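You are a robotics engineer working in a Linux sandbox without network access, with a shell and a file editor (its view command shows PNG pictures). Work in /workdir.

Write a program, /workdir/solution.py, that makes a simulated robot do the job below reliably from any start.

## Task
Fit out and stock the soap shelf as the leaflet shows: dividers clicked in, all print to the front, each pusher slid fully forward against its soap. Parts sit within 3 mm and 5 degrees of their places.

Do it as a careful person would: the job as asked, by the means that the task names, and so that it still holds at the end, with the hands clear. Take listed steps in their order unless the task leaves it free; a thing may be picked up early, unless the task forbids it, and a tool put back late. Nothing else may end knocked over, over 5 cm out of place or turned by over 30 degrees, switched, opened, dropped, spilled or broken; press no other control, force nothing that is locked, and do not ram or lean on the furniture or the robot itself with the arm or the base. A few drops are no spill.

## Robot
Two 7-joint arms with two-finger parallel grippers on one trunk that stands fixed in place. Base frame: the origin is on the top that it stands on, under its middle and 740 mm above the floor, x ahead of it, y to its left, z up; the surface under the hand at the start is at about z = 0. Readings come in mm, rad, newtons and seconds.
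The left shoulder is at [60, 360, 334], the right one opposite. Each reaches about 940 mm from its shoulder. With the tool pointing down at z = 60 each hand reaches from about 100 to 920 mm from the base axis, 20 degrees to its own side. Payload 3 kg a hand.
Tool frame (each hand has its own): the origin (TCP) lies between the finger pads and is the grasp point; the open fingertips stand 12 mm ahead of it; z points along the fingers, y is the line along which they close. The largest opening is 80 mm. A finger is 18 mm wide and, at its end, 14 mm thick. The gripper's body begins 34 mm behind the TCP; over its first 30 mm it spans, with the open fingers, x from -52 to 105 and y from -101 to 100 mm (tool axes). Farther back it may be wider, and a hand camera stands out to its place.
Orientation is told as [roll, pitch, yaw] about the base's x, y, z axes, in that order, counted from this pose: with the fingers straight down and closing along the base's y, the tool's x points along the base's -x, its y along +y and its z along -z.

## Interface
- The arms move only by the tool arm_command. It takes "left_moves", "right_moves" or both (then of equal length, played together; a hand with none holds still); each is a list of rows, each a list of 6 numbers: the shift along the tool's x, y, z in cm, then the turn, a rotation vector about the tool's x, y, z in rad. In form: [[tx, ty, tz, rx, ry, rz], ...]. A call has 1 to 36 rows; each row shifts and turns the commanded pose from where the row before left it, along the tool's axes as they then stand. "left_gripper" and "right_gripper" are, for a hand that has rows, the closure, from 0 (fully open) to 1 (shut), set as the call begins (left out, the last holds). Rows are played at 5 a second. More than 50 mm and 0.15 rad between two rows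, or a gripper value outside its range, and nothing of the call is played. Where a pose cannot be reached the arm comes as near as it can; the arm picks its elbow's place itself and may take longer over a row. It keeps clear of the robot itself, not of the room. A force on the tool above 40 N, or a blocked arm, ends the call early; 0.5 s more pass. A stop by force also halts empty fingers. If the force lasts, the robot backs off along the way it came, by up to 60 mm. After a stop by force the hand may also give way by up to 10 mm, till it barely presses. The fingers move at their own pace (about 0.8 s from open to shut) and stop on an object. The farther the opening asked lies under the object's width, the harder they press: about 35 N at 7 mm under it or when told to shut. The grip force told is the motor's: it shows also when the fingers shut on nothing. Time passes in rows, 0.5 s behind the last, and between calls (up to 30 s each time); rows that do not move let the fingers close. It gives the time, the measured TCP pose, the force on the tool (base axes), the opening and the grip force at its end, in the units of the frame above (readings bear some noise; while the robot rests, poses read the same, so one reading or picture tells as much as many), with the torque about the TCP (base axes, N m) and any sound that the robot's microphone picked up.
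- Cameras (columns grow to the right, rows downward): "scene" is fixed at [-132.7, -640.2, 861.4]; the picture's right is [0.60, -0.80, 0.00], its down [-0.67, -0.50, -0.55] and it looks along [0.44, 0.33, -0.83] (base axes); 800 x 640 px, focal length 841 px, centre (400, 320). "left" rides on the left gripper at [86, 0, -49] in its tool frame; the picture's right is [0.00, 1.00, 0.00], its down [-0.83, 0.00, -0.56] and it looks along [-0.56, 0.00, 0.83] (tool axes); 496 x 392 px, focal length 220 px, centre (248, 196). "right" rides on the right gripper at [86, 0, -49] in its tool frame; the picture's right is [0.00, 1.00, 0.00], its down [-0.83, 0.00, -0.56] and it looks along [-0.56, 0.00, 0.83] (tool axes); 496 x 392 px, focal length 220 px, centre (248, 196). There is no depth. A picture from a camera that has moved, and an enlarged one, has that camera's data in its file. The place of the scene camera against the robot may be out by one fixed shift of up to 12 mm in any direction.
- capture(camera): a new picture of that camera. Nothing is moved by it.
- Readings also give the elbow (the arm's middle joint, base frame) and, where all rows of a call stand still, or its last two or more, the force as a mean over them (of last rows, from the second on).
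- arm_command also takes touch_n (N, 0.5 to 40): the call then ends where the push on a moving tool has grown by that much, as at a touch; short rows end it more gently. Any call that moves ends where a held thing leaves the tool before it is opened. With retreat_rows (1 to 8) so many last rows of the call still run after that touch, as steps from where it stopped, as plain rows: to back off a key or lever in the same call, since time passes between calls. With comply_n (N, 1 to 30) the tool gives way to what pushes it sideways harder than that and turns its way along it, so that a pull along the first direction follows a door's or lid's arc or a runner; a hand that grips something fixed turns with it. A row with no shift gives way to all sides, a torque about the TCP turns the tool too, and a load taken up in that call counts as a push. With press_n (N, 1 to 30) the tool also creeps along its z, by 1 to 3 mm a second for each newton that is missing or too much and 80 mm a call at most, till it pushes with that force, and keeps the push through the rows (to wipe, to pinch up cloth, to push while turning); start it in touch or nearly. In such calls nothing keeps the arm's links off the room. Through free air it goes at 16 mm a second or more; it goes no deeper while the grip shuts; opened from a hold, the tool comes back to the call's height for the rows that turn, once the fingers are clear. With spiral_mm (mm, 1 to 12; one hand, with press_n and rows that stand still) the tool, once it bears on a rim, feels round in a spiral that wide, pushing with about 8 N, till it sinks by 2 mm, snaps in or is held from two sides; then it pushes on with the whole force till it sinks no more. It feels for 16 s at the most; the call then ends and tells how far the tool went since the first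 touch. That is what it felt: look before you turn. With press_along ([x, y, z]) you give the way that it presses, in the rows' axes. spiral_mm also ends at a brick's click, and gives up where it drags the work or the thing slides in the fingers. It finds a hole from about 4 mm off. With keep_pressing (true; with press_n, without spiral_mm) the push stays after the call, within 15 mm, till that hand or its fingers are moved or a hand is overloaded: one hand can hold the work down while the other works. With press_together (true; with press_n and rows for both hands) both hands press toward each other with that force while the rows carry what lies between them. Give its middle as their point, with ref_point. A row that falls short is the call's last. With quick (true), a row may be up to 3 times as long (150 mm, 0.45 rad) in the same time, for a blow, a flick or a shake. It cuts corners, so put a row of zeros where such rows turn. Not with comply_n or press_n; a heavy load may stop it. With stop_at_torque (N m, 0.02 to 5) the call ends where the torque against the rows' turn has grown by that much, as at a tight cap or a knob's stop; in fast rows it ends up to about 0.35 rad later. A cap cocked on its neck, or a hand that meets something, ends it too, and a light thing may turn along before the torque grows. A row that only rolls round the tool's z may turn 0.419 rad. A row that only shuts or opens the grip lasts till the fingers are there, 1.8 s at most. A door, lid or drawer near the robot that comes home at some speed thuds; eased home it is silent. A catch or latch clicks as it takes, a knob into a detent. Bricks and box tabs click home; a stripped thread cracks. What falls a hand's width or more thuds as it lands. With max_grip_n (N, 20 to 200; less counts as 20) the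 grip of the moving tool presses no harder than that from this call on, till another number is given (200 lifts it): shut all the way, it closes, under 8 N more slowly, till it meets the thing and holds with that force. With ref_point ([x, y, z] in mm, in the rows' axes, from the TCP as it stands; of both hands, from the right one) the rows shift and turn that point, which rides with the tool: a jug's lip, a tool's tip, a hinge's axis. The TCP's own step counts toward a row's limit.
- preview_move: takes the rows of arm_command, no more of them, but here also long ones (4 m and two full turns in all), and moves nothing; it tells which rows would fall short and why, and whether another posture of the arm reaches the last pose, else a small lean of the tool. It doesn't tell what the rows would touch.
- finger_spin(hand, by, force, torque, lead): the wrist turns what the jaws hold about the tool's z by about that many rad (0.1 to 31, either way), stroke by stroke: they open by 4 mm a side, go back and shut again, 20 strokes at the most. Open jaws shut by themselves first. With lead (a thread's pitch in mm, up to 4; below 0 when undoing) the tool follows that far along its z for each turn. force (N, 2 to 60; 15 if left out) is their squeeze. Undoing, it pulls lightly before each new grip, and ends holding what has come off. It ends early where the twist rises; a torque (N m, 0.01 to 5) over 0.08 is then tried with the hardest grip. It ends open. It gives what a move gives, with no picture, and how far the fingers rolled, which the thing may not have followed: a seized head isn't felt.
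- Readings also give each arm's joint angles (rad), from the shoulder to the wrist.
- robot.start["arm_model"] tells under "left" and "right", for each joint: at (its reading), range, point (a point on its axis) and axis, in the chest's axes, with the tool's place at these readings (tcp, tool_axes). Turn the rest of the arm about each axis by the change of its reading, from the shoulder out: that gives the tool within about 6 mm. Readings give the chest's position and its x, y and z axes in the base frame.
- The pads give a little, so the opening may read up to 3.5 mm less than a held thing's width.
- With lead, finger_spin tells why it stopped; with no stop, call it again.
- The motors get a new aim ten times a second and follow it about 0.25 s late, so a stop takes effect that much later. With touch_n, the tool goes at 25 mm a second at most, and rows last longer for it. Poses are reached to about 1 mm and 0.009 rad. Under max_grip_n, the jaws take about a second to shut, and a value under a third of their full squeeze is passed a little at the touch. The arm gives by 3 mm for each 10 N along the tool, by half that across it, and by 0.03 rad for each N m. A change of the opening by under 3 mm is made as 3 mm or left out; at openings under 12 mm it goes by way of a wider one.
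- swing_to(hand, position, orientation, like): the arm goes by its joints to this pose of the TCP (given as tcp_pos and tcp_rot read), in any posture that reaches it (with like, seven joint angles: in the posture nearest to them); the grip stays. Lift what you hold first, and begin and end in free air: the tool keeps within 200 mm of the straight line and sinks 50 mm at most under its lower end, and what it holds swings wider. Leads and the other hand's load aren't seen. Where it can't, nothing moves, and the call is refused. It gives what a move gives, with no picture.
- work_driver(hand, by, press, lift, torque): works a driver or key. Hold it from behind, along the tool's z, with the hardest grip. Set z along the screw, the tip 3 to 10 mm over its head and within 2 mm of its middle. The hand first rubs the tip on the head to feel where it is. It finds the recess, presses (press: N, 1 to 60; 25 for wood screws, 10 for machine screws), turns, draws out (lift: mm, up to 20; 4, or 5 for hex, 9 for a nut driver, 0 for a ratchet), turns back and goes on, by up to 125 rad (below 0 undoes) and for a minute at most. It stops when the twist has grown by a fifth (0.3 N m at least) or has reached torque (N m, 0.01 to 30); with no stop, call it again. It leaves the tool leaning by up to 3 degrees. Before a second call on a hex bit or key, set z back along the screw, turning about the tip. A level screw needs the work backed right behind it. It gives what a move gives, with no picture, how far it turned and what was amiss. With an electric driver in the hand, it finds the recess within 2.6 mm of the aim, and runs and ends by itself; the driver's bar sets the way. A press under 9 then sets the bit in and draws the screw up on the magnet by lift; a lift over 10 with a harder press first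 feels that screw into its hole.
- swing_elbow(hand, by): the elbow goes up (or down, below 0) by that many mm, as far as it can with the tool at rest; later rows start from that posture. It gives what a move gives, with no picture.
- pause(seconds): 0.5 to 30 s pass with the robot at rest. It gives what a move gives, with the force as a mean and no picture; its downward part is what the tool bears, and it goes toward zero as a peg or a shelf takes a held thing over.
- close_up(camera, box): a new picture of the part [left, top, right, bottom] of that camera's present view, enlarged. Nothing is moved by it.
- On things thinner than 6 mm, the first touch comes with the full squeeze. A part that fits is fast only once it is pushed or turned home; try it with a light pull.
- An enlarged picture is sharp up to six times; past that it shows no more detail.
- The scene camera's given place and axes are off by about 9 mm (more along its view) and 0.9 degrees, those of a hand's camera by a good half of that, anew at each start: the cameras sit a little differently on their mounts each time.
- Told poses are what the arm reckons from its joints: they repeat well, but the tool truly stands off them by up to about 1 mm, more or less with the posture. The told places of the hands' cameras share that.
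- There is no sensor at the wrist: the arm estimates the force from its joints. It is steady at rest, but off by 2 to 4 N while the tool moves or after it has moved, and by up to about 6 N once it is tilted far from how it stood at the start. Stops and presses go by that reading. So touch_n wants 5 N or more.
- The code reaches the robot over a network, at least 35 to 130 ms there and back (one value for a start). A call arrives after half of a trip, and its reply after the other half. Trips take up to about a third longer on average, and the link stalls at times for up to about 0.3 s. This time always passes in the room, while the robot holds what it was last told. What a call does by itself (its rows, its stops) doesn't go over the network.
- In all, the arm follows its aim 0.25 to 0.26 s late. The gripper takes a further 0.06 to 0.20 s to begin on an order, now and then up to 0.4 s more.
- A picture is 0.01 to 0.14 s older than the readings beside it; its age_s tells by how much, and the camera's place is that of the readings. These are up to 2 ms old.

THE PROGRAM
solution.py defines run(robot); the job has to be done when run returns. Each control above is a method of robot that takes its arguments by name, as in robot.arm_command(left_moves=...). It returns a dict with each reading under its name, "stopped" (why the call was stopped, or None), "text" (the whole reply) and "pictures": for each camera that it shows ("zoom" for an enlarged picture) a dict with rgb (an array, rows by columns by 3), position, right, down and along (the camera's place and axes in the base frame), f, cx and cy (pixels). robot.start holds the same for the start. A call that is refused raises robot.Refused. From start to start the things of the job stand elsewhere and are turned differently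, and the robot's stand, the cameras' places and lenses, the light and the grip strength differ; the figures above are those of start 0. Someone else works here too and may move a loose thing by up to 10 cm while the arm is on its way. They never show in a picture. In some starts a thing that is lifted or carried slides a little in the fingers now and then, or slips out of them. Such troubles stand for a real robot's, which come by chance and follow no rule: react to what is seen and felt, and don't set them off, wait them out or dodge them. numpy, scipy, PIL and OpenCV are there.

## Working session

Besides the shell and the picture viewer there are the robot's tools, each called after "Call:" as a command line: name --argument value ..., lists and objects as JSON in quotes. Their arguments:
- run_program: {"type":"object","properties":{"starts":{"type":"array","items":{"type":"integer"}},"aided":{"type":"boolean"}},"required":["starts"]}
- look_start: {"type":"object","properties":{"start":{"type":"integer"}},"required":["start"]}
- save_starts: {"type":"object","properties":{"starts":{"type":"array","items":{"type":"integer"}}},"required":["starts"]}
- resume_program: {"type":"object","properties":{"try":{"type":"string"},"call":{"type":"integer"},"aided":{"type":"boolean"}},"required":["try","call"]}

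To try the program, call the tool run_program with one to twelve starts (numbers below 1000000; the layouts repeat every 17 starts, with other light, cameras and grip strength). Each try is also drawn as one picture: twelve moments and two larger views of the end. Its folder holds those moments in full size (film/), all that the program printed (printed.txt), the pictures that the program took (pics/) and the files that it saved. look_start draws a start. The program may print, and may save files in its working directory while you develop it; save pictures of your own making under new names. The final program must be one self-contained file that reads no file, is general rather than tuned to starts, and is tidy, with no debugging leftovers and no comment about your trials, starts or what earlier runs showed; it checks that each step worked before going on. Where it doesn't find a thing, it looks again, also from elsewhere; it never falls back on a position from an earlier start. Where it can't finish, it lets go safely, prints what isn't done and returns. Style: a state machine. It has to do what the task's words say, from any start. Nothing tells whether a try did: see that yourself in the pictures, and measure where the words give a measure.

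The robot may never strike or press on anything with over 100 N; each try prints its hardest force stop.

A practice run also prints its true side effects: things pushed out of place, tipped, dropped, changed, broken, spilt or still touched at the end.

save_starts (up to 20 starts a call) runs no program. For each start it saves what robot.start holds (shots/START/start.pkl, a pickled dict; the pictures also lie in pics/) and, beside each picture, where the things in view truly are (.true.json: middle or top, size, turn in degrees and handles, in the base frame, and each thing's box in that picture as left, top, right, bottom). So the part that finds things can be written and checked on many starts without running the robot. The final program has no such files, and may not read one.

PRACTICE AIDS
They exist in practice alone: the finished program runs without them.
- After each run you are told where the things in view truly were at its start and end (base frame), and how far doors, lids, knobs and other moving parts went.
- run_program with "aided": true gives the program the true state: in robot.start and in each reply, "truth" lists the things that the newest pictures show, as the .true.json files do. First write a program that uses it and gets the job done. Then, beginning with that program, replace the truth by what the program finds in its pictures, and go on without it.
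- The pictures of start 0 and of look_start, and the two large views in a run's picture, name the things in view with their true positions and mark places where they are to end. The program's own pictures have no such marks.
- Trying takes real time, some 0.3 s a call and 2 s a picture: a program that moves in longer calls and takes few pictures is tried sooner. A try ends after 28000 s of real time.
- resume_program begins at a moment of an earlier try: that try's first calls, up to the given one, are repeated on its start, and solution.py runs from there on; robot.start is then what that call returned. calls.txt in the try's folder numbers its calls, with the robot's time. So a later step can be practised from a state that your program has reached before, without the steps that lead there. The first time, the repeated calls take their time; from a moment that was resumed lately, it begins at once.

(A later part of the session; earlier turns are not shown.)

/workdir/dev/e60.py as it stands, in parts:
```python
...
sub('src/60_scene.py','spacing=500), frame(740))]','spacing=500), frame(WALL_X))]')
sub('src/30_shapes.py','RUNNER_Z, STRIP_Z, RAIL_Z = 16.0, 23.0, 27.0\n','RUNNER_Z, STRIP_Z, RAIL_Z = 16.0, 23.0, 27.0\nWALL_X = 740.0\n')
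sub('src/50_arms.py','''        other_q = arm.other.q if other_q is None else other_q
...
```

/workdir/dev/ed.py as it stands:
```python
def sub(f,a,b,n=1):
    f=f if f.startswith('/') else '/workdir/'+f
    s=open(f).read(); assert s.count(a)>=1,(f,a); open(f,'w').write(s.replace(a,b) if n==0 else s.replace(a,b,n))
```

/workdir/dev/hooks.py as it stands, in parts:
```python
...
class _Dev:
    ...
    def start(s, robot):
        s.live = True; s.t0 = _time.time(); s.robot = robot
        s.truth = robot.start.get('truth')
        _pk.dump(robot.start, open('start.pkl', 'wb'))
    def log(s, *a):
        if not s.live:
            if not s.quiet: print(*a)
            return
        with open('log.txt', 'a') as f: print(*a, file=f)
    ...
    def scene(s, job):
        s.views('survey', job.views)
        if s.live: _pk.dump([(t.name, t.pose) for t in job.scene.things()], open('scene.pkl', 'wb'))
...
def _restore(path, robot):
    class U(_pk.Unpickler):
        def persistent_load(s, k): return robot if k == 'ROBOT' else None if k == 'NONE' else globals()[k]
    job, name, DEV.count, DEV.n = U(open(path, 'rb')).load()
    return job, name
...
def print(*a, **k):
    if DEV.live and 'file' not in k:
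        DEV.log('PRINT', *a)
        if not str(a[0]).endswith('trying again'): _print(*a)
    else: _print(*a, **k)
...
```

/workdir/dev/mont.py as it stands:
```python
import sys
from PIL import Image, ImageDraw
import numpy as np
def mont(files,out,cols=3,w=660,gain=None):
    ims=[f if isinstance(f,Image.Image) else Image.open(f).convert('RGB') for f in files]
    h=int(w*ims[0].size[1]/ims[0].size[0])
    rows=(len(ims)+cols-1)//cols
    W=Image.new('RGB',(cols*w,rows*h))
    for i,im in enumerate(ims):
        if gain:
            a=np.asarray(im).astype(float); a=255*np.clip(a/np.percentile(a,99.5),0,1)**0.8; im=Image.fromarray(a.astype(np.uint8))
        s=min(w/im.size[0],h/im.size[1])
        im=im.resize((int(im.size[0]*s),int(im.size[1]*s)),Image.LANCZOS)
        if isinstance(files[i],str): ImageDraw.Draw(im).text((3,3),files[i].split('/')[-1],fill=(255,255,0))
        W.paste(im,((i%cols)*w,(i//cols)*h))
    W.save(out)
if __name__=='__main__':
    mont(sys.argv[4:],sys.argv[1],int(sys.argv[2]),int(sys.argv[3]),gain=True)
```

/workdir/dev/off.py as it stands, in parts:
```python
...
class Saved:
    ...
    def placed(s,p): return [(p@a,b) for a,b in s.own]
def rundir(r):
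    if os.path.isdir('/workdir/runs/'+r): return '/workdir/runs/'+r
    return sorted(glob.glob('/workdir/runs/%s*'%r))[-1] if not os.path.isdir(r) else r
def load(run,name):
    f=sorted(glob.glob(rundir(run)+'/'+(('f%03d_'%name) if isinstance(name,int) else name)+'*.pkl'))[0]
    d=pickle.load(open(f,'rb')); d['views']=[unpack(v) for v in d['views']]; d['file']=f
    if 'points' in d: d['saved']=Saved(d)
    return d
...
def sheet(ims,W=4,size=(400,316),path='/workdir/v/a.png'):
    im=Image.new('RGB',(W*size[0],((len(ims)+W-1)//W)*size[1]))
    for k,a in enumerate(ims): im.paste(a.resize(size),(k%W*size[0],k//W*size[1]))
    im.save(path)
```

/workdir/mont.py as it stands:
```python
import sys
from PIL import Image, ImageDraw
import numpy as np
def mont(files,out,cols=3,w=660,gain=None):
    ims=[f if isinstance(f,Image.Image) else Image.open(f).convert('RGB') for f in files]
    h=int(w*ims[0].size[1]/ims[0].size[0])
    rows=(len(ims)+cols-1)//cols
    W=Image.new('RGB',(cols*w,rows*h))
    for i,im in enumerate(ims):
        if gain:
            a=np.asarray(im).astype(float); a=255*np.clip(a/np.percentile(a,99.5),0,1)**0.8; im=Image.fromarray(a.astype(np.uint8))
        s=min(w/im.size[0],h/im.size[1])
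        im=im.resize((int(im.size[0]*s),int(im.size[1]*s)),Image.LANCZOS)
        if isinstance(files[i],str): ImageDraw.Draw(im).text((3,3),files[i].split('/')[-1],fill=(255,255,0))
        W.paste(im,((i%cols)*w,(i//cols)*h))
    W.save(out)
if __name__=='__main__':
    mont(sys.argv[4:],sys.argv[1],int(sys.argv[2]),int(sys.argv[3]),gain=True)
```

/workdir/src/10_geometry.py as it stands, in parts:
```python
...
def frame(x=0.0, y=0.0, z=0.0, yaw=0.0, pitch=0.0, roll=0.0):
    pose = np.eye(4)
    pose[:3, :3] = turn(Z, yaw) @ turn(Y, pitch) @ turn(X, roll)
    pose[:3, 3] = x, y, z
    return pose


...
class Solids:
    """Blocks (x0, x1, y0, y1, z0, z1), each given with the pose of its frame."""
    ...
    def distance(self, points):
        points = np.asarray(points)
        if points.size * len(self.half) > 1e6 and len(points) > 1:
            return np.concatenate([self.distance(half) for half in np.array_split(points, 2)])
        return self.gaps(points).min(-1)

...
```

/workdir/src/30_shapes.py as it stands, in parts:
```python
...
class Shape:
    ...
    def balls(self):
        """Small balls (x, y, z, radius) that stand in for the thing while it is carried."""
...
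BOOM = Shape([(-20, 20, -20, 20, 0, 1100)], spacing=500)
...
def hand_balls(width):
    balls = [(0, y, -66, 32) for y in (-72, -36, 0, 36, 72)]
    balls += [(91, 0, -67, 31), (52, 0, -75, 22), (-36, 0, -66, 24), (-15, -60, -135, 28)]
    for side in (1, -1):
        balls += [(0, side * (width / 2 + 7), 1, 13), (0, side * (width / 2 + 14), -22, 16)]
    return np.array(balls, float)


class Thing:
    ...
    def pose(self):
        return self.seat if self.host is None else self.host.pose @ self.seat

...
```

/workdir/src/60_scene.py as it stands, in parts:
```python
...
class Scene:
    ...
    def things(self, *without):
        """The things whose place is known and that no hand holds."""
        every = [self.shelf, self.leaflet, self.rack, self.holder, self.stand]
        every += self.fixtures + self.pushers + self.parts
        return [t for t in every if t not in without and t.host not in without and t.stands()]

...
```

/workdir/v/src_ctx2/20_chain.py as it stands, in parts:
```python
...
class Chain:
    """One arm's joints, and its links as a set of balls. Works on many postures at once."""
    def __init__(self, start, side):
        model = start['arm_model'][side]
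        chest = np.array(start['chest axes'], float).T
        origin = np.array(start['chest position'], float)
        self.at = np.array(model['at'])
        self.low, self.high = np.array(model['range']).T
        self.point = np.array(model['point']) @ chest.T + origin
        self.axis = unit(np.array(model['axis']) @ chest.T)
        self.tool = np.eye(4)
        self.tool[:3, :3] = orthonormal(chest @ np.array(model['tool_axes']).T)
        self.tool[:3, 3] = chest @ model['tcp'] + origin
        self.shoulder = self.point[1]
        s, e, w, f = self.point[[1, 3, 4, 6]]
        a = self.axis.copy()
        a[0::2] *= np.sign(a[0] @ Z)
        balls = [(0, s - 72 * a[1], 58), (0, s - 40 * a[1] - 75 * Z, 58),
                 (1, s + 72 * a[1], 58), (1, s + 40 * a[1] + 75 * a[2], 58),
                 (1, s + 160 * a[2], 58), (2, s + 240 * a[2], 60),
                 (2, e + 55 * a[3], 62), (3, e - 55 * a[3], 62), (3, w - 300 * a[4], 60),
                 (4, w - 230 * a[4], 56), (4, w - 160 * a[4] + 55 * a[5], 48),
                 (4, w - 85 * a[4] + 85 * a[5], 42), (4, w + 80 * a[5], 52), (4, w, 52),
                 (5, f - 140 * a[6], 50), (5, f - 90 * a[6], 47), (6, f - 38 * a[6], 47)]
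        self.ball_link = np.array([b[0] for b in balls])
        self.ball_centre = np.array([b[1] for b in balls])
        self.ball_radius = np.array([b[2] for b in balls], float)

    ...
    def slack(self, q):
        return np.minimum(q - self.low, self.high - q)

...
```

```bash
cd /workdir/dev; ls ../runs/042_start74/ | grep recover | head -5 | tr '\n' ' '; cat > t48.py <<'E'
from off import *
fs=sorted(glob.glob(rundir('042_start74')+'/s*_recover.pkl'))
job=_restore(fs[4],None)[0]; arm=job.arms[0]
print(arm.q,arm.pose[:3,3],arm.pose[:3,2],arm.pose[:3,1])
c,r=arm.chain.balls(arm.q[None],arm.balls()); c=c[0]
for t in job.scene.things():
    d=Solids(t.shape.placed(t.pose)).distance(c)-r; d[:4]=999
    if d.min()<45: print(t.name,t.pose[:3,3].round(),'ball',d.argmin(),c[d.argmin()].round(),'gap %.0f'%d.min(), 'links %.0f'%d[:17].min(), d[:17].argmin())
print(c[9:17].round())
E
python3 t48.py; grep -a -c "leant" ../runs/04*/log.txt | grep -v ":0"; grep -a -m1 "forearm leant" ../runs/042_start74/log.txt | cut -c100-420;  grep -a -m1 -B12 "forearm leant" ../runs/042_start74/log.txt | cut -c1-170
```

```text
s0319_recover.pkl s0647_recover.pkl s1041_recover.pkl s1102_recover.pkl s1163_recover.pkl ../runs/042_start74/log.txt:98
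 forearm leant on something, up to 16 N
   TRUE ocean ticket d [ 0.5  0.  -1. ] tilt 90 believed 90.0 
  found ocean ticket (array([ 428.5, -100.2,    1.5]), -91.0)
== next_step  call 1086 t=1723 real=891
== choose  call 1086 t=1723 real=891
  plan ocean ticket [ 429. -100.] ocean ticket cost 38.4 [('left', 'x/z o2.6 l12 a-19', 0, 125), ('right', 'X/Y o8 l0 a-9', 0, 0), ('left', 'Z/Y o5 l-5 a6', 0, 61)]
== approach  call 1086 t=1723 real=896
    swing r [ 374. -492.  198.] [-1.44 -0.18  1.16  2.51 -0.1   1.25 -0.62] dq 0.07  
    swing r [ 314. -652.  382.] [-1.4  -0.6   0.45  2.46  0.3   1.25 -0.3 ] dq 0.06  
   fit 164 resting ocean ticket sup 0.90 n 218 d [-0.79  0.71 -0.51] [-3.1  1.1 17.3]
== grasp  call 1096 t=1745 real=902
    glide l [445.5 -78.8  30.6] err [ 0.3  0.9 -0. ] [-1.  2.  3.] F [-2.  2.  1.] w 49.4  
   fit 165 resting ocean ticket sup 1.00 n 218 d [-1.65 -0.19 -0.2 ] [-1.   2.3 -9.8]
    glide l [445.3 -79.   21.6] err [ 0.5 -1.5  2. ] [-4.  0.  2.] F [-1.  2. -0.] w 49.4  the left forearm leant on something, up to 16 NTraceback (most recent call last):
  File "/workdir/dev/t48.py", line 3, in <module>
    job=_restore(fs[4],None)[0]; arm=job.arms[0]
        ^^^^^^^^
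NameError: name '_restore' is not defined
```

```bash
cd /workdir/dev; sed -i "s/job=_restore(fs\[4\],None)\[0\]/job=job_at('042_start74','1102_recover')/" t48.py; python3 t48.py; ls ../runs/042_start74/pics | grep -c .; grep -n "^1[01][09][0-9] " ../runs/042_start74/calls.txt | sed -n 1,3p; ls ../runs/042_start74/film
```

```text
[-0.25  1.17  1.04  2.02 -1.38  0.73 -3.17] [446.2 -83.6  23.7] [-0.   -0.21 -0.98] [-1.    0.05 -0.01]
shelf [ 302. -200.    0.] ball 26 [414. -83.  23.] gap 6 links 98 16
leaflet [ 464. -331.    9.] ball 17 [518. -74.  89.] gap 17 links 73 16
sign [375. 111.   4.] ball 13 [449.  46. 207.] gap 30 links 30 13
divider [ 302. -167.   12.] ball 22 [ 441. -159.  109.] gap 36 links 108 16
divider [ 302. -101.   12.] ball 21 [374. -66.  88.] gap 9 links 71 16
[[453. 232. 342.]
 [506. 174. 301.]
 [535. 113. 257.]
 [528.  44. 207.]
 [449.  46. 207.]
 [447. -33. 258.]
 [446. -43. 209.]
 [446. -55. 158.]]
984
1000:1000 1654.4 s swing_to
1001:1001 1656.2 s swing_to
1002:1002 1658.0 s swing_to
00_0s.png
01_99s.png
02_215s.png
03_538s.png
04_914s.png
05_1254s.png
06_1902s.png
07_2464s.png
08_3031s.png
09_3726s.png
10_4356s.png
11_4617s.png
```

```bash
cd /workdir/dev; cat > t49.py <<'E'
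from off import *
ims=[]
for run in ('042_start74','042_start67','042_start69','042_start72'):
    st=pickle.load(open(rundir(run)+'/start.pkl','rb')); p=st['pictures']['scene']
    im=Image.fromarray(np.uint8(255*(np.asarray(p['rgb'])/255)**0.7)); d=ImageDraw.Draw(im)
    R=np.column_stack([p['right'],p['down'],p['along']])
    for side in ('left','right'):
        ch=Chain(st,side); q=np.array(st[side+'_joint angles']); c,r=ch.balls(q[None],np.zeros((0,4)))
        if run.endswith('74'): print(side,ch.axis.round(1).tolist(),ch.at)
        for k,(a,b) in enumerate(zip(c[0],r)):
            l=(a-p['position'])@R
            if l[2]<50: continue
            u=l[:2]/l[2]*p['f']+(p['cx'],p['cy']); s=b/l[2]*p['f']
            d.ellipse([u[0]-s,u[1]-s,u[0]+s,u[1]+s],outline=(255,0,0) if k in(10,11,12) else (0,255,0)); d.text(u,str(k),fill=(0,0,255))
    ims.append(im)
sheet(ims,2,(800,640))
E
python3 t49.py
```

```text
left [[0.0, 0.0, -1.0], [0.6, 0.8, 0.0], [-0.3, 0.2, -0.9], [0.7, 0.7, -0.0], [-0.7, 0.7, 0.4], [0.7, 0.7, 0.0], [-0.0, -0.0, 1.0]] [ 0.68  0.39  0.09  1.54 -0.04  1.21  0.77]
right [[0.0, 0.0, 1.0], [0.4, 0.9, 0.0], [-0.5, 0.2, 0.8], [0.4, 0.9, -0.0], [0.8, -0.4, -0.5], [0.4, 0.9, -0.0], [-0.0, -0.0, -1.0]] [-0.44 -0.59  0.    2.66  0.    1.08 -0.44]
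```

View /workdir/v/a.png

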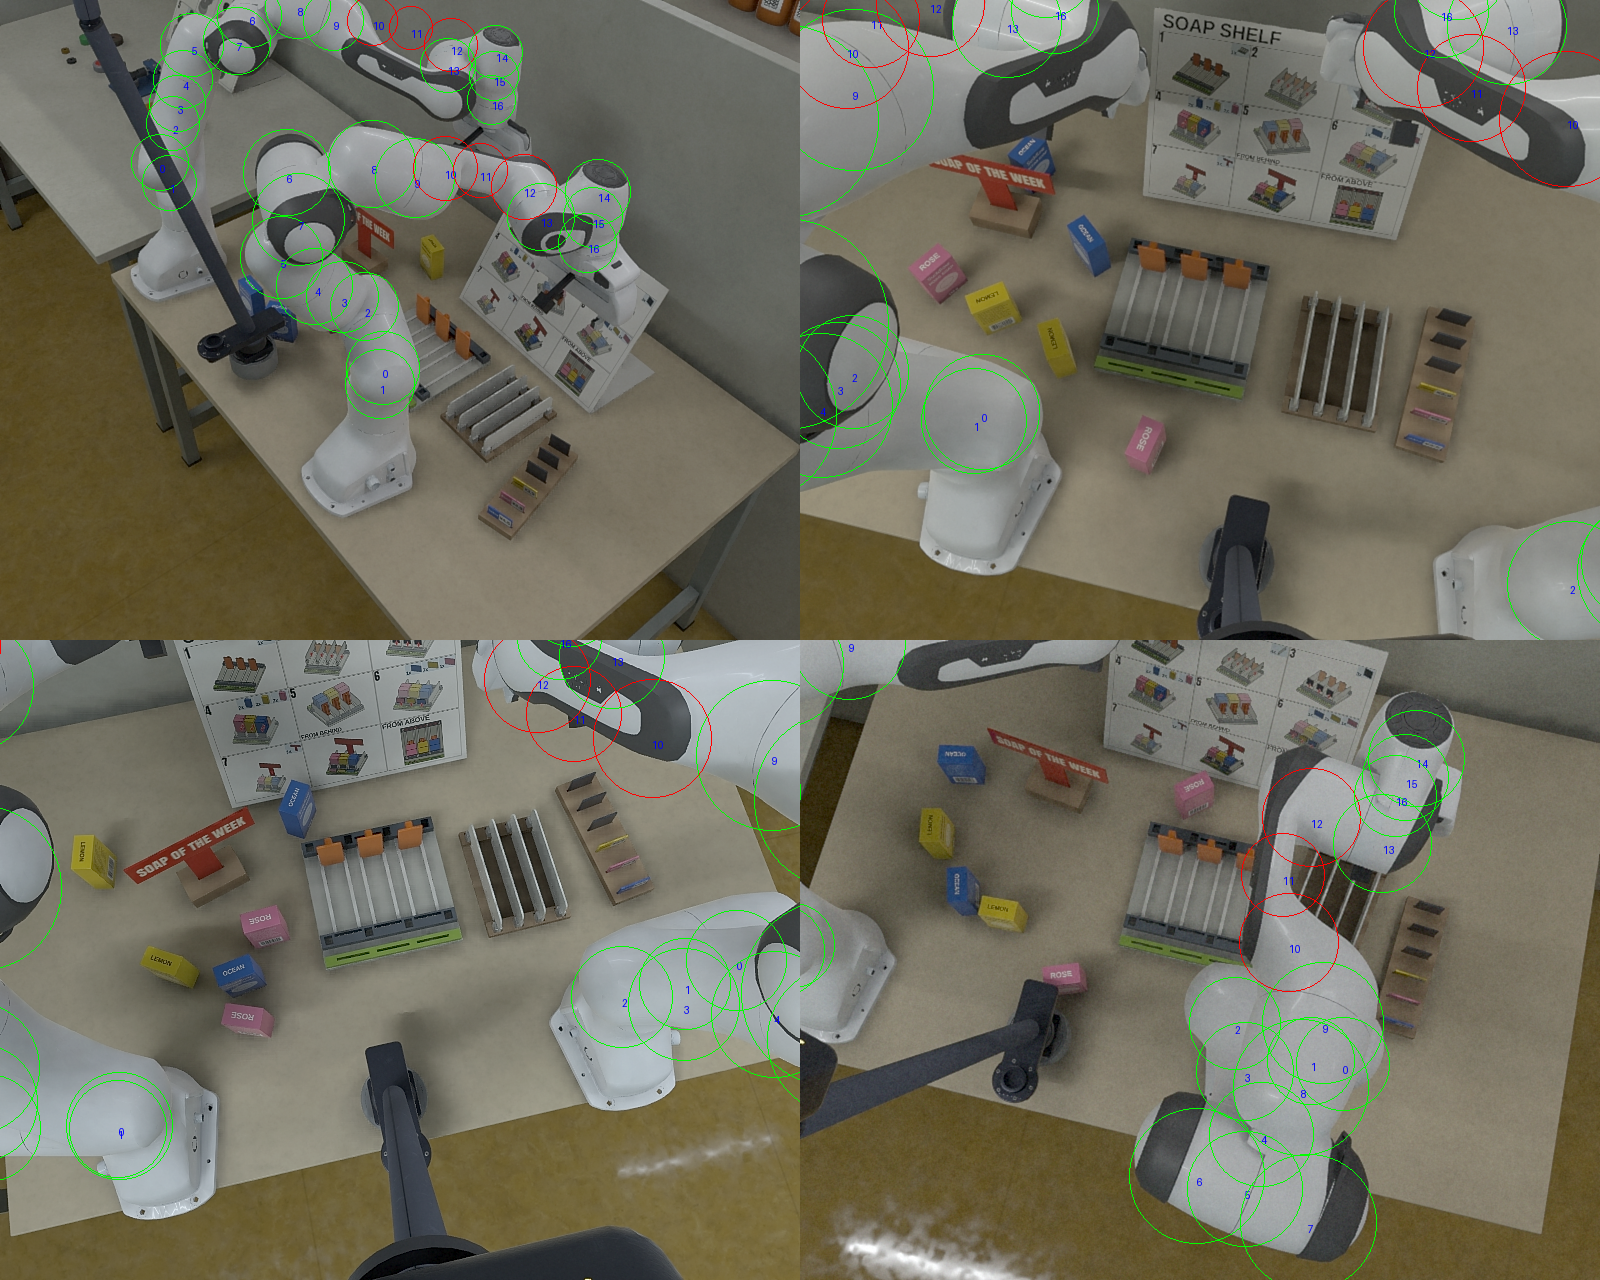

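```bash
cd /workdir/dev; python3 - <<'E'
from ed import sub
sub('src/20_chain.py','''        a = self.axis.copy()
        a[0::2] *= np.sign(a[0] @ Z)
''','''        a = self.axis * np.sign(self.axis[0] @ Z)      # the left arm is the right one's mirror image
''')
E
ls ../shots | tr '\n' ' '; cat > t49.py <<'E'
from off import *
ims=[]; cands=[]
def overlay(p,chains,qs,side):
    R=np.column_stack([p['right'],p['down'],p['along']]); ch=chains[side]
    c,r=ch.balls(qs[side][None],hand_balls(80))
    l=(c[0]-p['position'])@R; u=l[:,:2]/l[:,2:]*p['f']+(p['cx'],p['cy']); s=r/l[:,2]*p['f']
    return u,s
for f in sorted(glob.glob('/workdir/runs/0[34]*/start.pkl')):
    st=pickle.load(open(f,'rb'))
    if 'arm_model' not in st: continue
    p=st['pictures']['scene']; chains={s:Chain(st,s) for s in ('left','right')}; qs={s:np.array(st[s+'_joint angles']) for s in chains}
    for side in chains:
        u,s=overlay(p,chains,qs,side)
        if ((u[12:]>20)&(u[12:]<(780,620))).all(): cands.append((side,f,u,s,p))
print([(c[0][0],c[1].split('/')[3]) for c in cands])
seen=set()
for side in ('left','right'):
  n=0
  for sd,f,u,s,p in cands:
    key=(sd,f.split('start')[1])
    if sd!=side or key in seen or n>=(6 if side=='left' else 3): continue
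    seen.add(key); n+=1
    m=u[12:].mean(0); h=max(abs(u[12:]-m).max()+s[12:].max(),90); k=250/h
    im=Image.fromarray(np.uint8(255*(np.asarray(p['rgb'])/255)**0.7)).crop(tuple(np.r_[m-h,m+h].round().astype(int))).resize((500,500),Image.BICUBIC); d=ImageDraw.Draw(im)
    for j,(a,b) in enumerate(zip((u-m+h)*k,s*k)):
        if j in (9,10,11,12,13,14,16,25): d.ellipse([a[0]-b,a[1]-b,a[0]+b,a[1]+b],outline=(255,0,0) if j==25 else (0,255,0)); d.text(a,str(j),fill=(0,0,255))
    d.text((3,3),side,fill=(255,255,0)); ims.append(im)
sheet(ims,3,(500,500))
E
python3 t49.py
```

```text
0 1 10 11 12 13 14 15 16 2 3 4 5 6 7 8 9 Traceback (most recent call last):
  File "/workdir/dev/t49.py", line 11, in <module>
    p=st['pictures']['scene']; chains={s:Chain(st,s) for s in ('left','right')}; qs={s:np.array(st[s+'_joint angles']) for s in chains}
      ~~~~~~~~~~~~~~^^^^^^^^^
KeyError: 'scene'
```

View /workdir/v/a.png

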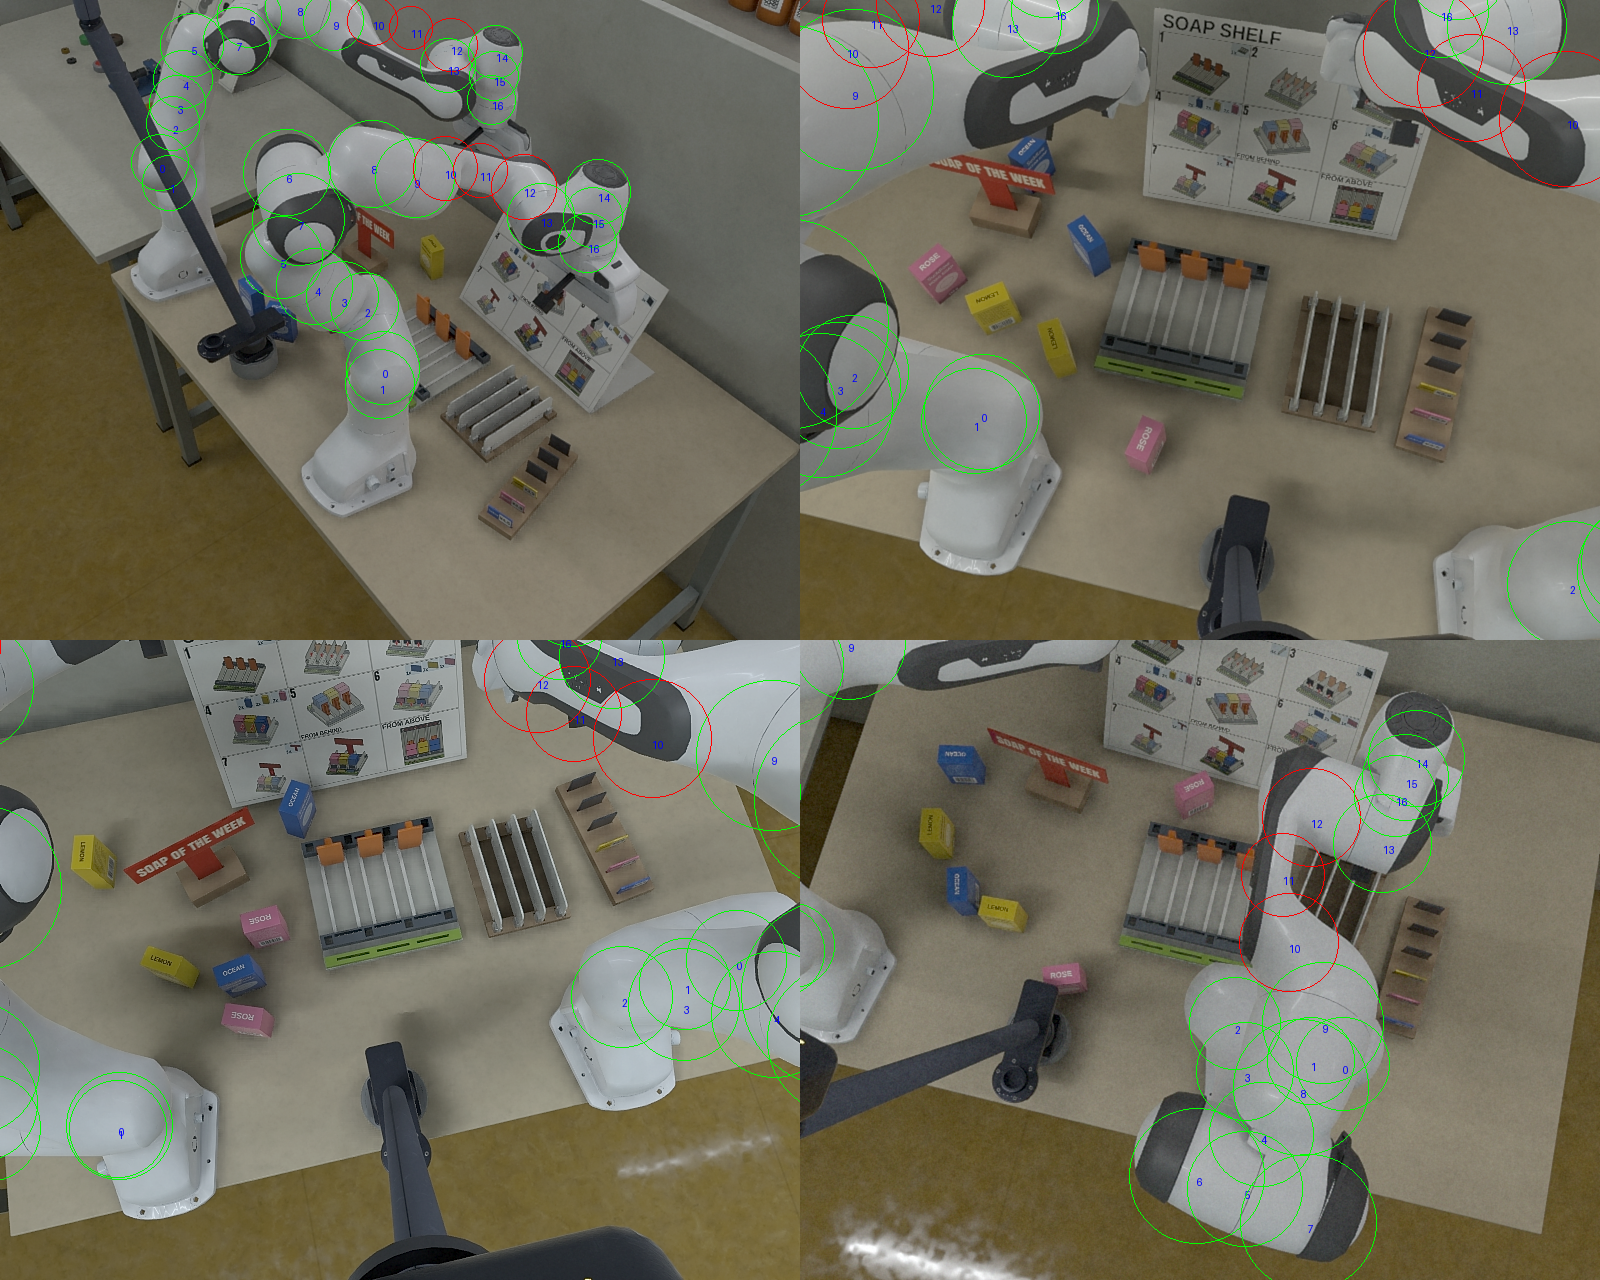

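```bash
cd /workdir/dev; sed -i "s/if 'arm_model' not in st: continue/if 'arm_model' not in st or 'scene' not in st['pictures']: continue/" t49.py; python3 t49.py | cut -c1-600
```

```text
[('r', '030_start6'), ('r', '038_start12'), ('r', '038_start6'), ('l', '038_start7'), ('r', '038_start7'), ('r', '040_start36'), ('l', '041_start53'), ('r', '041_start53'), ('r', '041_start54'), ('l', '042_start70'), ('r', '042_start70'), ('r', '042_start72'), ('l', '042_start74'), ('r', '042_start74')]
```

View /workdir/v/a.png

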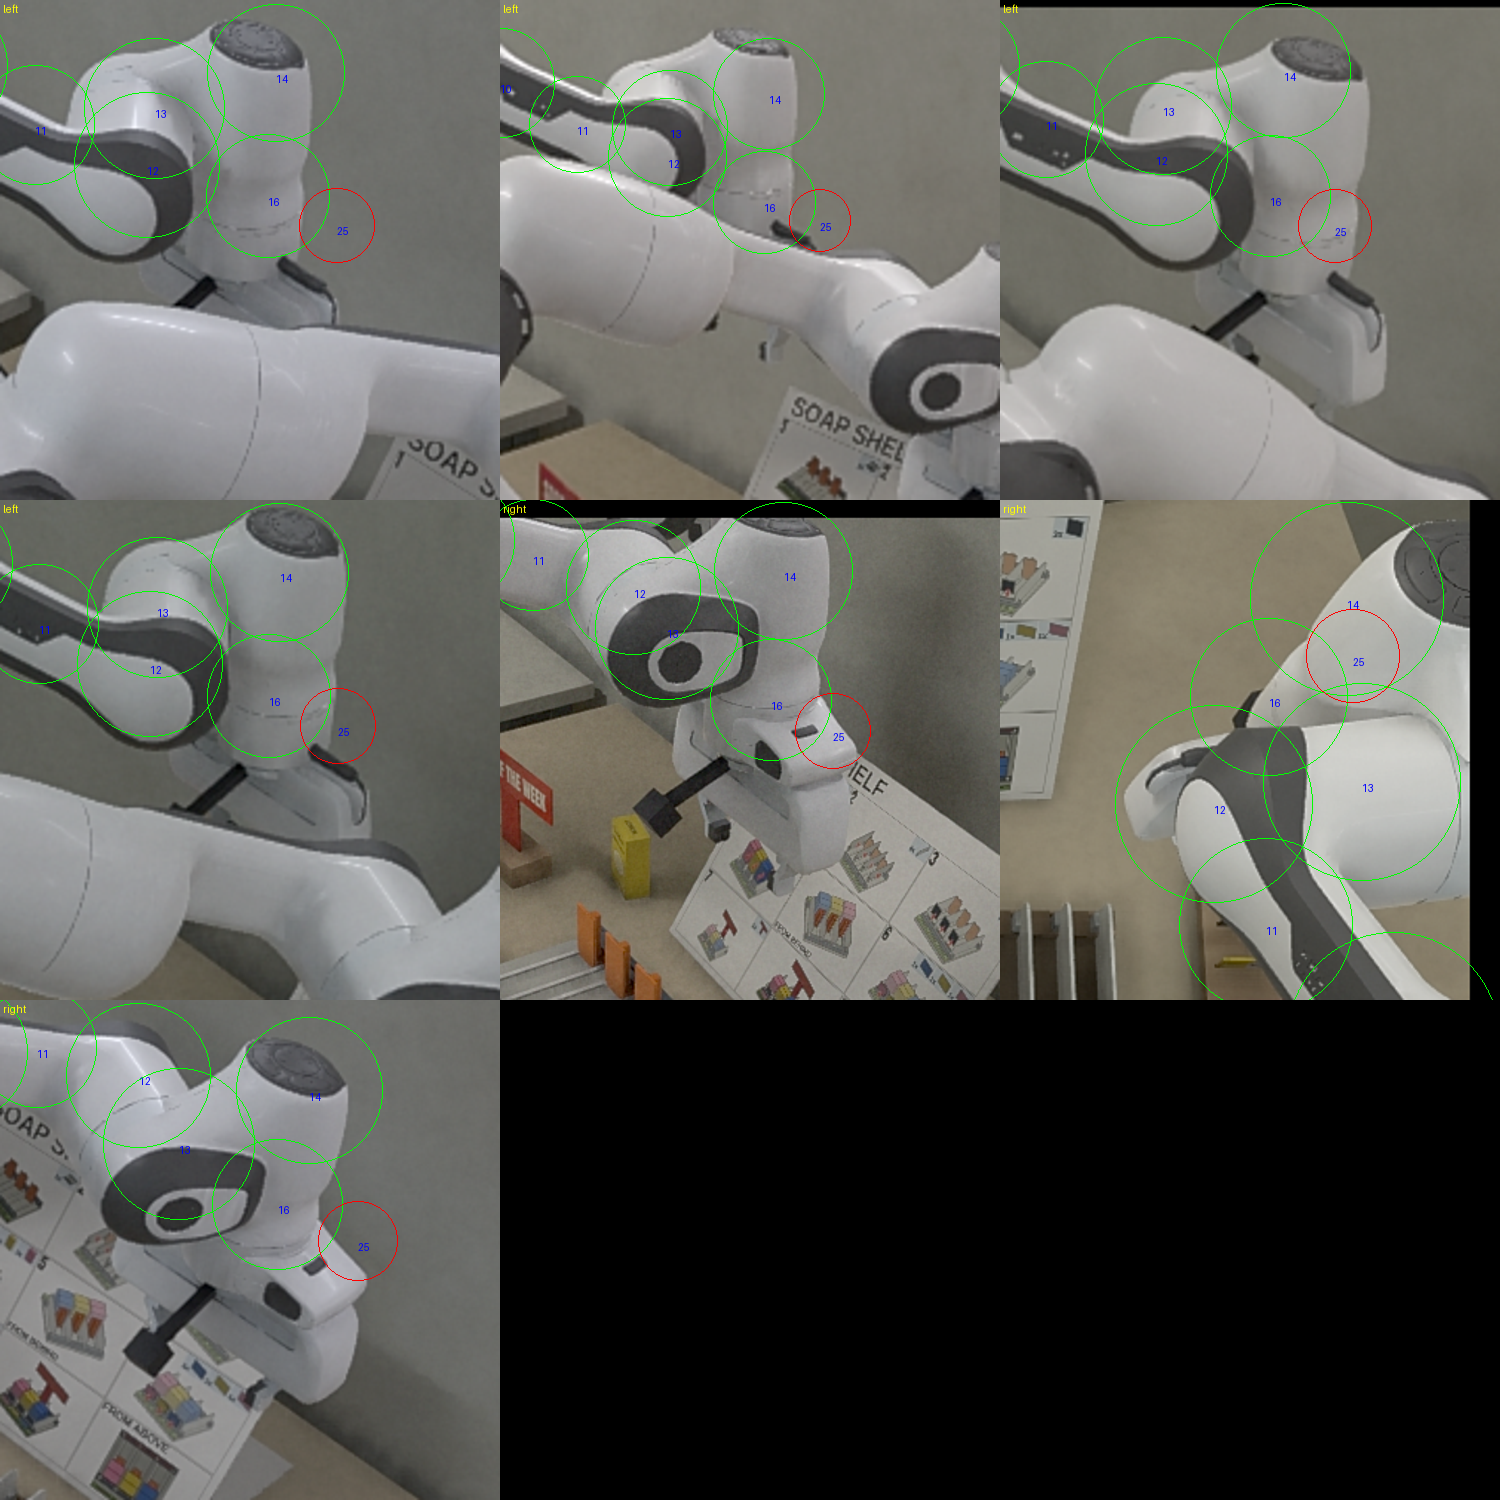

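```bash
cd /workdir/dev; python3 - <<'E'
from ed import sub
sub('src/30_shapes.py',', (-36, 0, -66, 24), (-15, -60, -135, 28)]',', (-36, 0, -66, 24)]')
sub('src/30_shapes.py','''(0, side * (width / 2 + 14), -22, 16)]''','''(0, side * (width / 2 + 14), -22, 16),
                  (0, side * 60, -130, 30)]''')
E
cat > t50.py <<'E'
from off import *
import re
rows=[]
for run in sorted(glob.glob('/workdir/runs/04[012]*')):
    if not os.path.exists(run+'/start.pkl'): continue
    st=pickle.load(open(run+'/start.pkl','rb')); ch={s[0]:Chain(st,s) for s in ('left','right')}
    seen=set()
    for l in open(run+'/log.txt',errors='ignore'):
        m=re.match(r'refused.*; n (.) \[(.*?)\] \[(.*?)\] other \[(.*?)\]',l)
        if not m: continue
        s=m[1]; a,b,o=(np.array(m[k].split(),float) for k in (2,3,4)); t='r' if s=='l' else 'l'
        key=(s,tuple(b.round(1)))
        if key in seen: continue
        seen.add(key)
        c,r=ch[s].balls(np.linspace(a,b,20),hand_balls(40)); oc,orr=ch[t].balls(o[None],hand_balls(40))
        d=np.linalg.norm(c[:,:,None]-oc[0],axis=3)-r[:,None]-orr
        k=np.unravel_index(d.argmin(),d.shape)
        link=np.r_[ch[s].ball_link,np.full(len(r)-17,7)]; i,j=np.nonzero((link[:,None]>=5)&(link<=1)|(link[:,None]==7)&(link<=3))
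        own=np.linalg.norm(c[:,i]-c[:,j],axis=2)-r[i]-r[j]; ko=np.unravel_index(own.argmin(),own.shape)
        boom=(Solids(BOOM.placed(frame(z=105,pitch=-0.227))).distance(c)-r).min()
        rows.append((s,d.min(),int(k[1]),int(k[2]),own.min(),int(i[ko[1]]),int(j[ko[1]]),boom,ch[s].slack(b).min()))
print(len(rows))
for s in 'lr':
    R=[r for r in rows if r[0]==s]; g=np.array([r[1] for r in R]); print(s,len(R),'other gap hist',np.histogram(g,[-99,0,10,20,30,40,50,60,80,120,999])[0])
    print('  pairs',collections.Counter((r[2],r[3]) for r in R if r[1]<80).most_common(6))
    print('  far:',[(round(r[1]),round(r[4]),r[5],r[6],round(r[7])) for r in R if r[1]>=45][:25])
E
python3 t50.py
```

```text
291
l 82 other gap hist [15 11  7  2  2  2  1  0  6 36]
  pairs [((11, 2), 16), ((12, 2), 10), ((12, 0), 9), ((28, 11), 2), ((28, 10), 2), ((25, 10), 1)]
  far: [(120, 95, 22, 2, 277), (145, 80, 21, 2, -54), (182, 80, 21, 2, -19), (118, 172, 21, 2, -13), (202, 89, 21, 2, -29), (190, 89, 21, 2, -35), (439, 145, 30, 0, 223), (295, 93, 30, 0, 185), (266, 110, 30, 0, 213), (266, 108, 30, 0, 176), (295, 90, 30, 2, 183), (298, 90, 30, 0, 188), (390, 110, 30, 0, 271), (297, 89, 30, 2, 188), (350, 243, 17, 2, 189), (240, 142, 14, 0, 132), (511, 274, 17, 2, 270), (337, 274, 15, 2, 236), (239, 268, 24, 2, 219), (451, 198, 22, 0, 204), (198, 160, 14, 0, 187), (198, 253, 14, 0, 187), (332, 163, 14, 0, 231), (345, 27, 30, 0, 184), (389, 180, 14, 0, 249)]
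r 209 other gap hist [ 37   6   0   0   0   0   0   1   2 163]
  pairs [((24, 12), 13), ((24, 11), 11), ((21, 11), 8), ((25, 12), 6), ((15, 11), 1), ((27, 10), 1)]
  far: [(356, 145, 22, 2, 243), (268, 117, 27, 2, 181), (299, 119, 22, 0, 201), (329, 81, 27, 0, 206), (332, 81, 27, 2, 212), (344, 86, 27, 2, 224), (242, 112, 27, 2, 172), (242, 111, 27, 2, 176), (208, 138, 27, 2, 158), (263, 112, 27, 0, 172), (252, 111, 27, 0, 172), (202, 119, 27, 0, 139), (254, 100, 27, 0, 155), (251, 113, 27, 2, 173), (249, 117, 27, 2, 161), (170, 102, 27, 2, 91), (220, 101, 21, 2, 162), (220, 90, 27, 2, 126), (217, 100, 27, 2, 105), (274, 111, 27, 2, 174), (273, 104, 27, 2, 206), (273, 114, 27, 2, 199), (231, 119, 27, 2, 128), (241, 113, 27, 0, 173), (443, 128, 14, 0, 222)]
```

```bash
cd /workdir/dev; cat > t51.py <<'E'
from off import *
import re
n=0; R=[]
for run in sorted(glob.glob('/workdir/runs/04[012]*')):
    if not os.path.exists(run+'/start.pkl'): continue
    st=pickle.load(open(run+'/start.pkl','rb')); ch={s[0]:Chain(st,s) for s in ('left','right')}
    seen=set(); state=''
    for l in open(run+'/log.txt',errors='ignore'):
        if l.startswith('== '): state=l.split()[1]
        m=re.match(r'refused.*; n (.) \[(.*?)\] \[(.*?)\] other \[(.*?)\]',l)
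        if not m: continue
        s=m[1]; a,b,o=(np.array(m[k].split(),float) for k in (2,3,4)); t='r' if s=='l' else 'l'
        key=(s,tuple(b.round(1)))
        if key in seen: continue
        seen.add(key)
        c,r=ch[s].balls(np.linspace(a,b,20),np.r_[hand_balls(40),[[0,0,0,0]]]); oc,orr=ch[t].balls(o[None],hand_balls(40))
        d=np.linalg.norm(c[:,:,None]-oc[0],axis=3)-r[:,None]-orr
        if d.min()<60: continue
        tcp=c[:,-1]; R.append((run[-11:],state,s,a,b,tcp[0].round(),tcp[-1].round(),round(min(tcp[0,2],tcp[-1,2])-tcp[:,2].min())))
print(collections.Counter((r[0],r[1]) for r in R).most_common(14))
print('sink',np.histogram([r[-1] for r in R],[-1,5,20,35,50,999])[0])
for r in R[::7]: print(*r[1:])
print(ch['r'].low,ch['r'].high)
E
python3 t51.py
```

```text
[(('040_start36', 'carry'), 19), (('040_start42', 'carry'), 17), (('040_start45', 'carry'), 16), (('041_start53', 'carry'), 15), (('041_start54', 'carry'), 15), (('042_start70', 'carry'), 11), (('042_start68', 'carry'), 10), (('040_start37', 'carry'), 9), (('041_start56', 'carry'), 9), (('042_start74', 'search'), 9), (('040_start47', 'carry'), 8), (('040_start37', 'approach'), 7), (('041_start52', 'carry'), 7), (('040_start34', 'carry'), 6)]
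sink [199   9   0   0   0]
carry r [-1.28 -0.17  1.48  2.41  0.28  1.37  0.89] [-1.24  0.53  1.64  2.45 -0.44  1.4   0.03] [ 402. -261.  204.] [ 378. -233.  193.] 0
carry r [-0.87  1.    1.89  2.65 -1.49  1.3  -1.34] [-0.85  1.57  1.73  2.87 -1.57  1.69 -1.13] [339. -30. 235.] [234. -84. 165.] 0
carry r [-0.98  0.62  1.95  2.73 -1.82  1.26 -1.73] [-0.91  1.24  1.75  2.88 -1.47  1.36 -1.13] [388. -57. 235.] [232. -84. 157.] 0
carry r [-1.16  0.93  1.88  2.74 -1.53  0.91 -1.16] [-1.11  1.44  1.99  2.94 -1.52  1.25 -1.13] [360. -57. 231.] [254. -59. 262.] 0
search l [ 0.4  -0.95  0.95  2.67  1.02  1.23  1.6 ] [ 0.38 -0.98  1.01  2.6   0.96  1.18  1.77] [ 87. -25. 298.] [ 83. -48. 314.] 0
approach r [ 0.41 -1.32 -1.14  2.75 -1.38  0.87 -3.14] [ 0.27 -0.94 -1.38  2.92 -1.38  0.93 -3.17] [ 400. -618.  344.] [ 286. -593.  149.] 0
carry r [-1.22  1.54  1.71  2.73 -1.37  1.43 -1.24] [-1.28  1.15  1.87  2.99 -1.23  1.21 -1.43] [ 344. -128.  188.] [ 234. -143.  165.] 0
carry l [ 0.1  -0.16 -0.54  2.61 -2.63 -0.48 -0.  ] [ 0.08 -0.16 -0.24  2.55 -2.24 -0.11 -0.63] [382. 405. 210.] [506. 340. 246.] 0
carry r [ 1.96 -1.03 -1.25  2.66 -1.35  1.15 -1.75] [ 2.11 -1.55 -1.44  2.94 -1.53  1.61 -1.23] [394. -98. 239.] [ 233. -117.  155.] 0
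approach r [-1.75  0.95  1.64  2.71 -1.73  0.75 -2.57] [-1.89  1.39  1.7   2.91 -1.74  1.24 -2.54] [ 497. -313.  188.] [ 423. -318.  181.] 2
carry r [-0.76 -0.11  1.45  2.3   0.04  0.8  -1.99] [-0.71  0.21  1.55  2.43 -0.37  0.81 -2.55] [466. -32. 260.] [375. -15. 197.] 0
carry r [-0.98  1.26  1.96  2.77 -1.6   1.19 -1.26] [-1.08  1.25  1.78  2.93 -1.39  1.34 -1.28] [306. -18. 276.] [ 238. -117.  159.] 0
carry r [ 1.72 -1.   -1.13  2.93 -1.06  0.84 -1.16] [ 1.81 -1.1  -1.23  2.92 -1.26  0.89 -1.28] [277. -99. 222.] [280. -88. 218.] 0
carry l [ 1.41 -0.85 -0.63  2.77 -1.48  1.44 -1.18] [ 2.11 -1.42 -1.38  2.96 -1.53  1.53 -1.19] [433. 227. 363.] [236. 117. 161.] 0
carry l [-1.17 -0.12  1.57  2.19  0.19  1.02 -2.43] [-1.02  0.47  1.72  2.52 -0.76  0.71 -3.02] [530. 141. 281.] [406.  45. 209.] 0
carry r [-1.02  1.06  1.9   2.75 -1.53  1.32 -1.4 ] [-1.01  1.55  1.71  2.97 -1.59  1.63 -1.2 ] [344. -78. 219.] [ 229. -115.  156.] 0
carry r [ 1.85 -1.39 -1.33  2.72 -1.45  1.27 -1.49] [ 2.06 -1.56 -1.39  2.9  -1.51  1.55 -1.05] [ 397. -133.  229.] [ 262. -107.  179.] 0
hand_over r [-0.95  0.35  1.09  2.55 -1.89 -0.2  -1.51] [-1.14  0.87  1.3   2.64 -0.84  0.2  -1.38] [ 445. -137.  177.] [ 456. -110.  159.] 0
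carry r [-1.23  1.44  1.77  2.65 -1.31  1.46 -1.66] [-1.25  1.59  1.79  2.95 -1.34  1.65 -1.53] [ 384. -151.  204.] [ 250. -162.  178.] 0
carry r [ 2.06 -0.74 -1.03  2.82 -1.47  1.24 -1.37] [ 2.28 -1.47 -1.41  2.88 -1.56  1.59 -1.11] [313. -80. 221.] [232. -83. 162.] 0
carry r [-2.09  0.36  2.57  2.89 -2.67 -0.22 -0.56] [-1.55 -0.14  2.19  2.79 -2.82 -0.2   0.33] [ 238. -156.  176.] [ 232. -217.   80.] 0
carry l [ 1.56  0.06 -0.38  2.44  1.07  0.09  0.05] [ 1.67 -0.13 -0.46  2.36  1.7  -0.21  0.45] [ 328. -127.  238.] [367. -92. 348.] 0
carry l [-1.01  1.42  1.89  2.61 -1.17  1.49 -3.05] [-1.08  1.47  1.73  2.83 -1.39  1.52 -2.96] [329.  84. 250.] [274. 118. 169.] 0
carry r [ 2.03 -1.31 -1.25  2.9  -0.89  1.33 -1.27] [ 1.88 -1.35 -1.34  3.   -1.32  1.39 -1.4 ] [ 175. -115.  209.] [ 231. -150.  164.] 0
carry r [-0.58  0.35  1.54  2.59  0.1   1.97 -1.99] [-0.36 -0.58  1.19  2.72  0.95  1.79 -2.76] [ 112. -198.  260.] [ 132. -103.  210.] 0
search r [ 1.11 -1.04 -1.18  2.55 -1.24  1.22  1.49] [ 1.07 -1.24 -1.24  2.9  -1.44  1.35  1.69] [ 496. -460.  286.] [ 394. -391.  198.] 0
approach r [-1.91  0.83  2.03  2.83 -1.98  0.93 -1.64] [-2.27  1.11  1.89  2.86 -1.67  1.19 -2.32] [ 491. -305.  258.] [ 425. -486.  212.] 0
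carry r [-1.19  0.88  1.73  2.68 -0.49  1.93 -0.76] [-1.33  1.39  1.83  2.94 -0.98  1.83 -1.41] [ 211. -281.  216.] [ 206. -250.  172.] 0
carry r [-1.25  1.04  2.15  2.6  -0.92  2.51  0.26] [-1.18  1.11  1.99  2.93 -1.23  2.29  0.31] [ 314. -350.  348.] [ 295. -332.  232.] 0
search l [ 0.05 -0.8   1.32  2.67  0.71  1.06  1.7 ] [-0.07 -1.5   1.3   2.47  1.06  1.63  1.36] [177.  23. 193.] [138. -24. 246.] 0
[-2.86 -1.73 -2.86  0.1  -2.86 -0.58 -3.65] [2.86 1.73 2.86 3.04 2.86 3.12 2.08]
```

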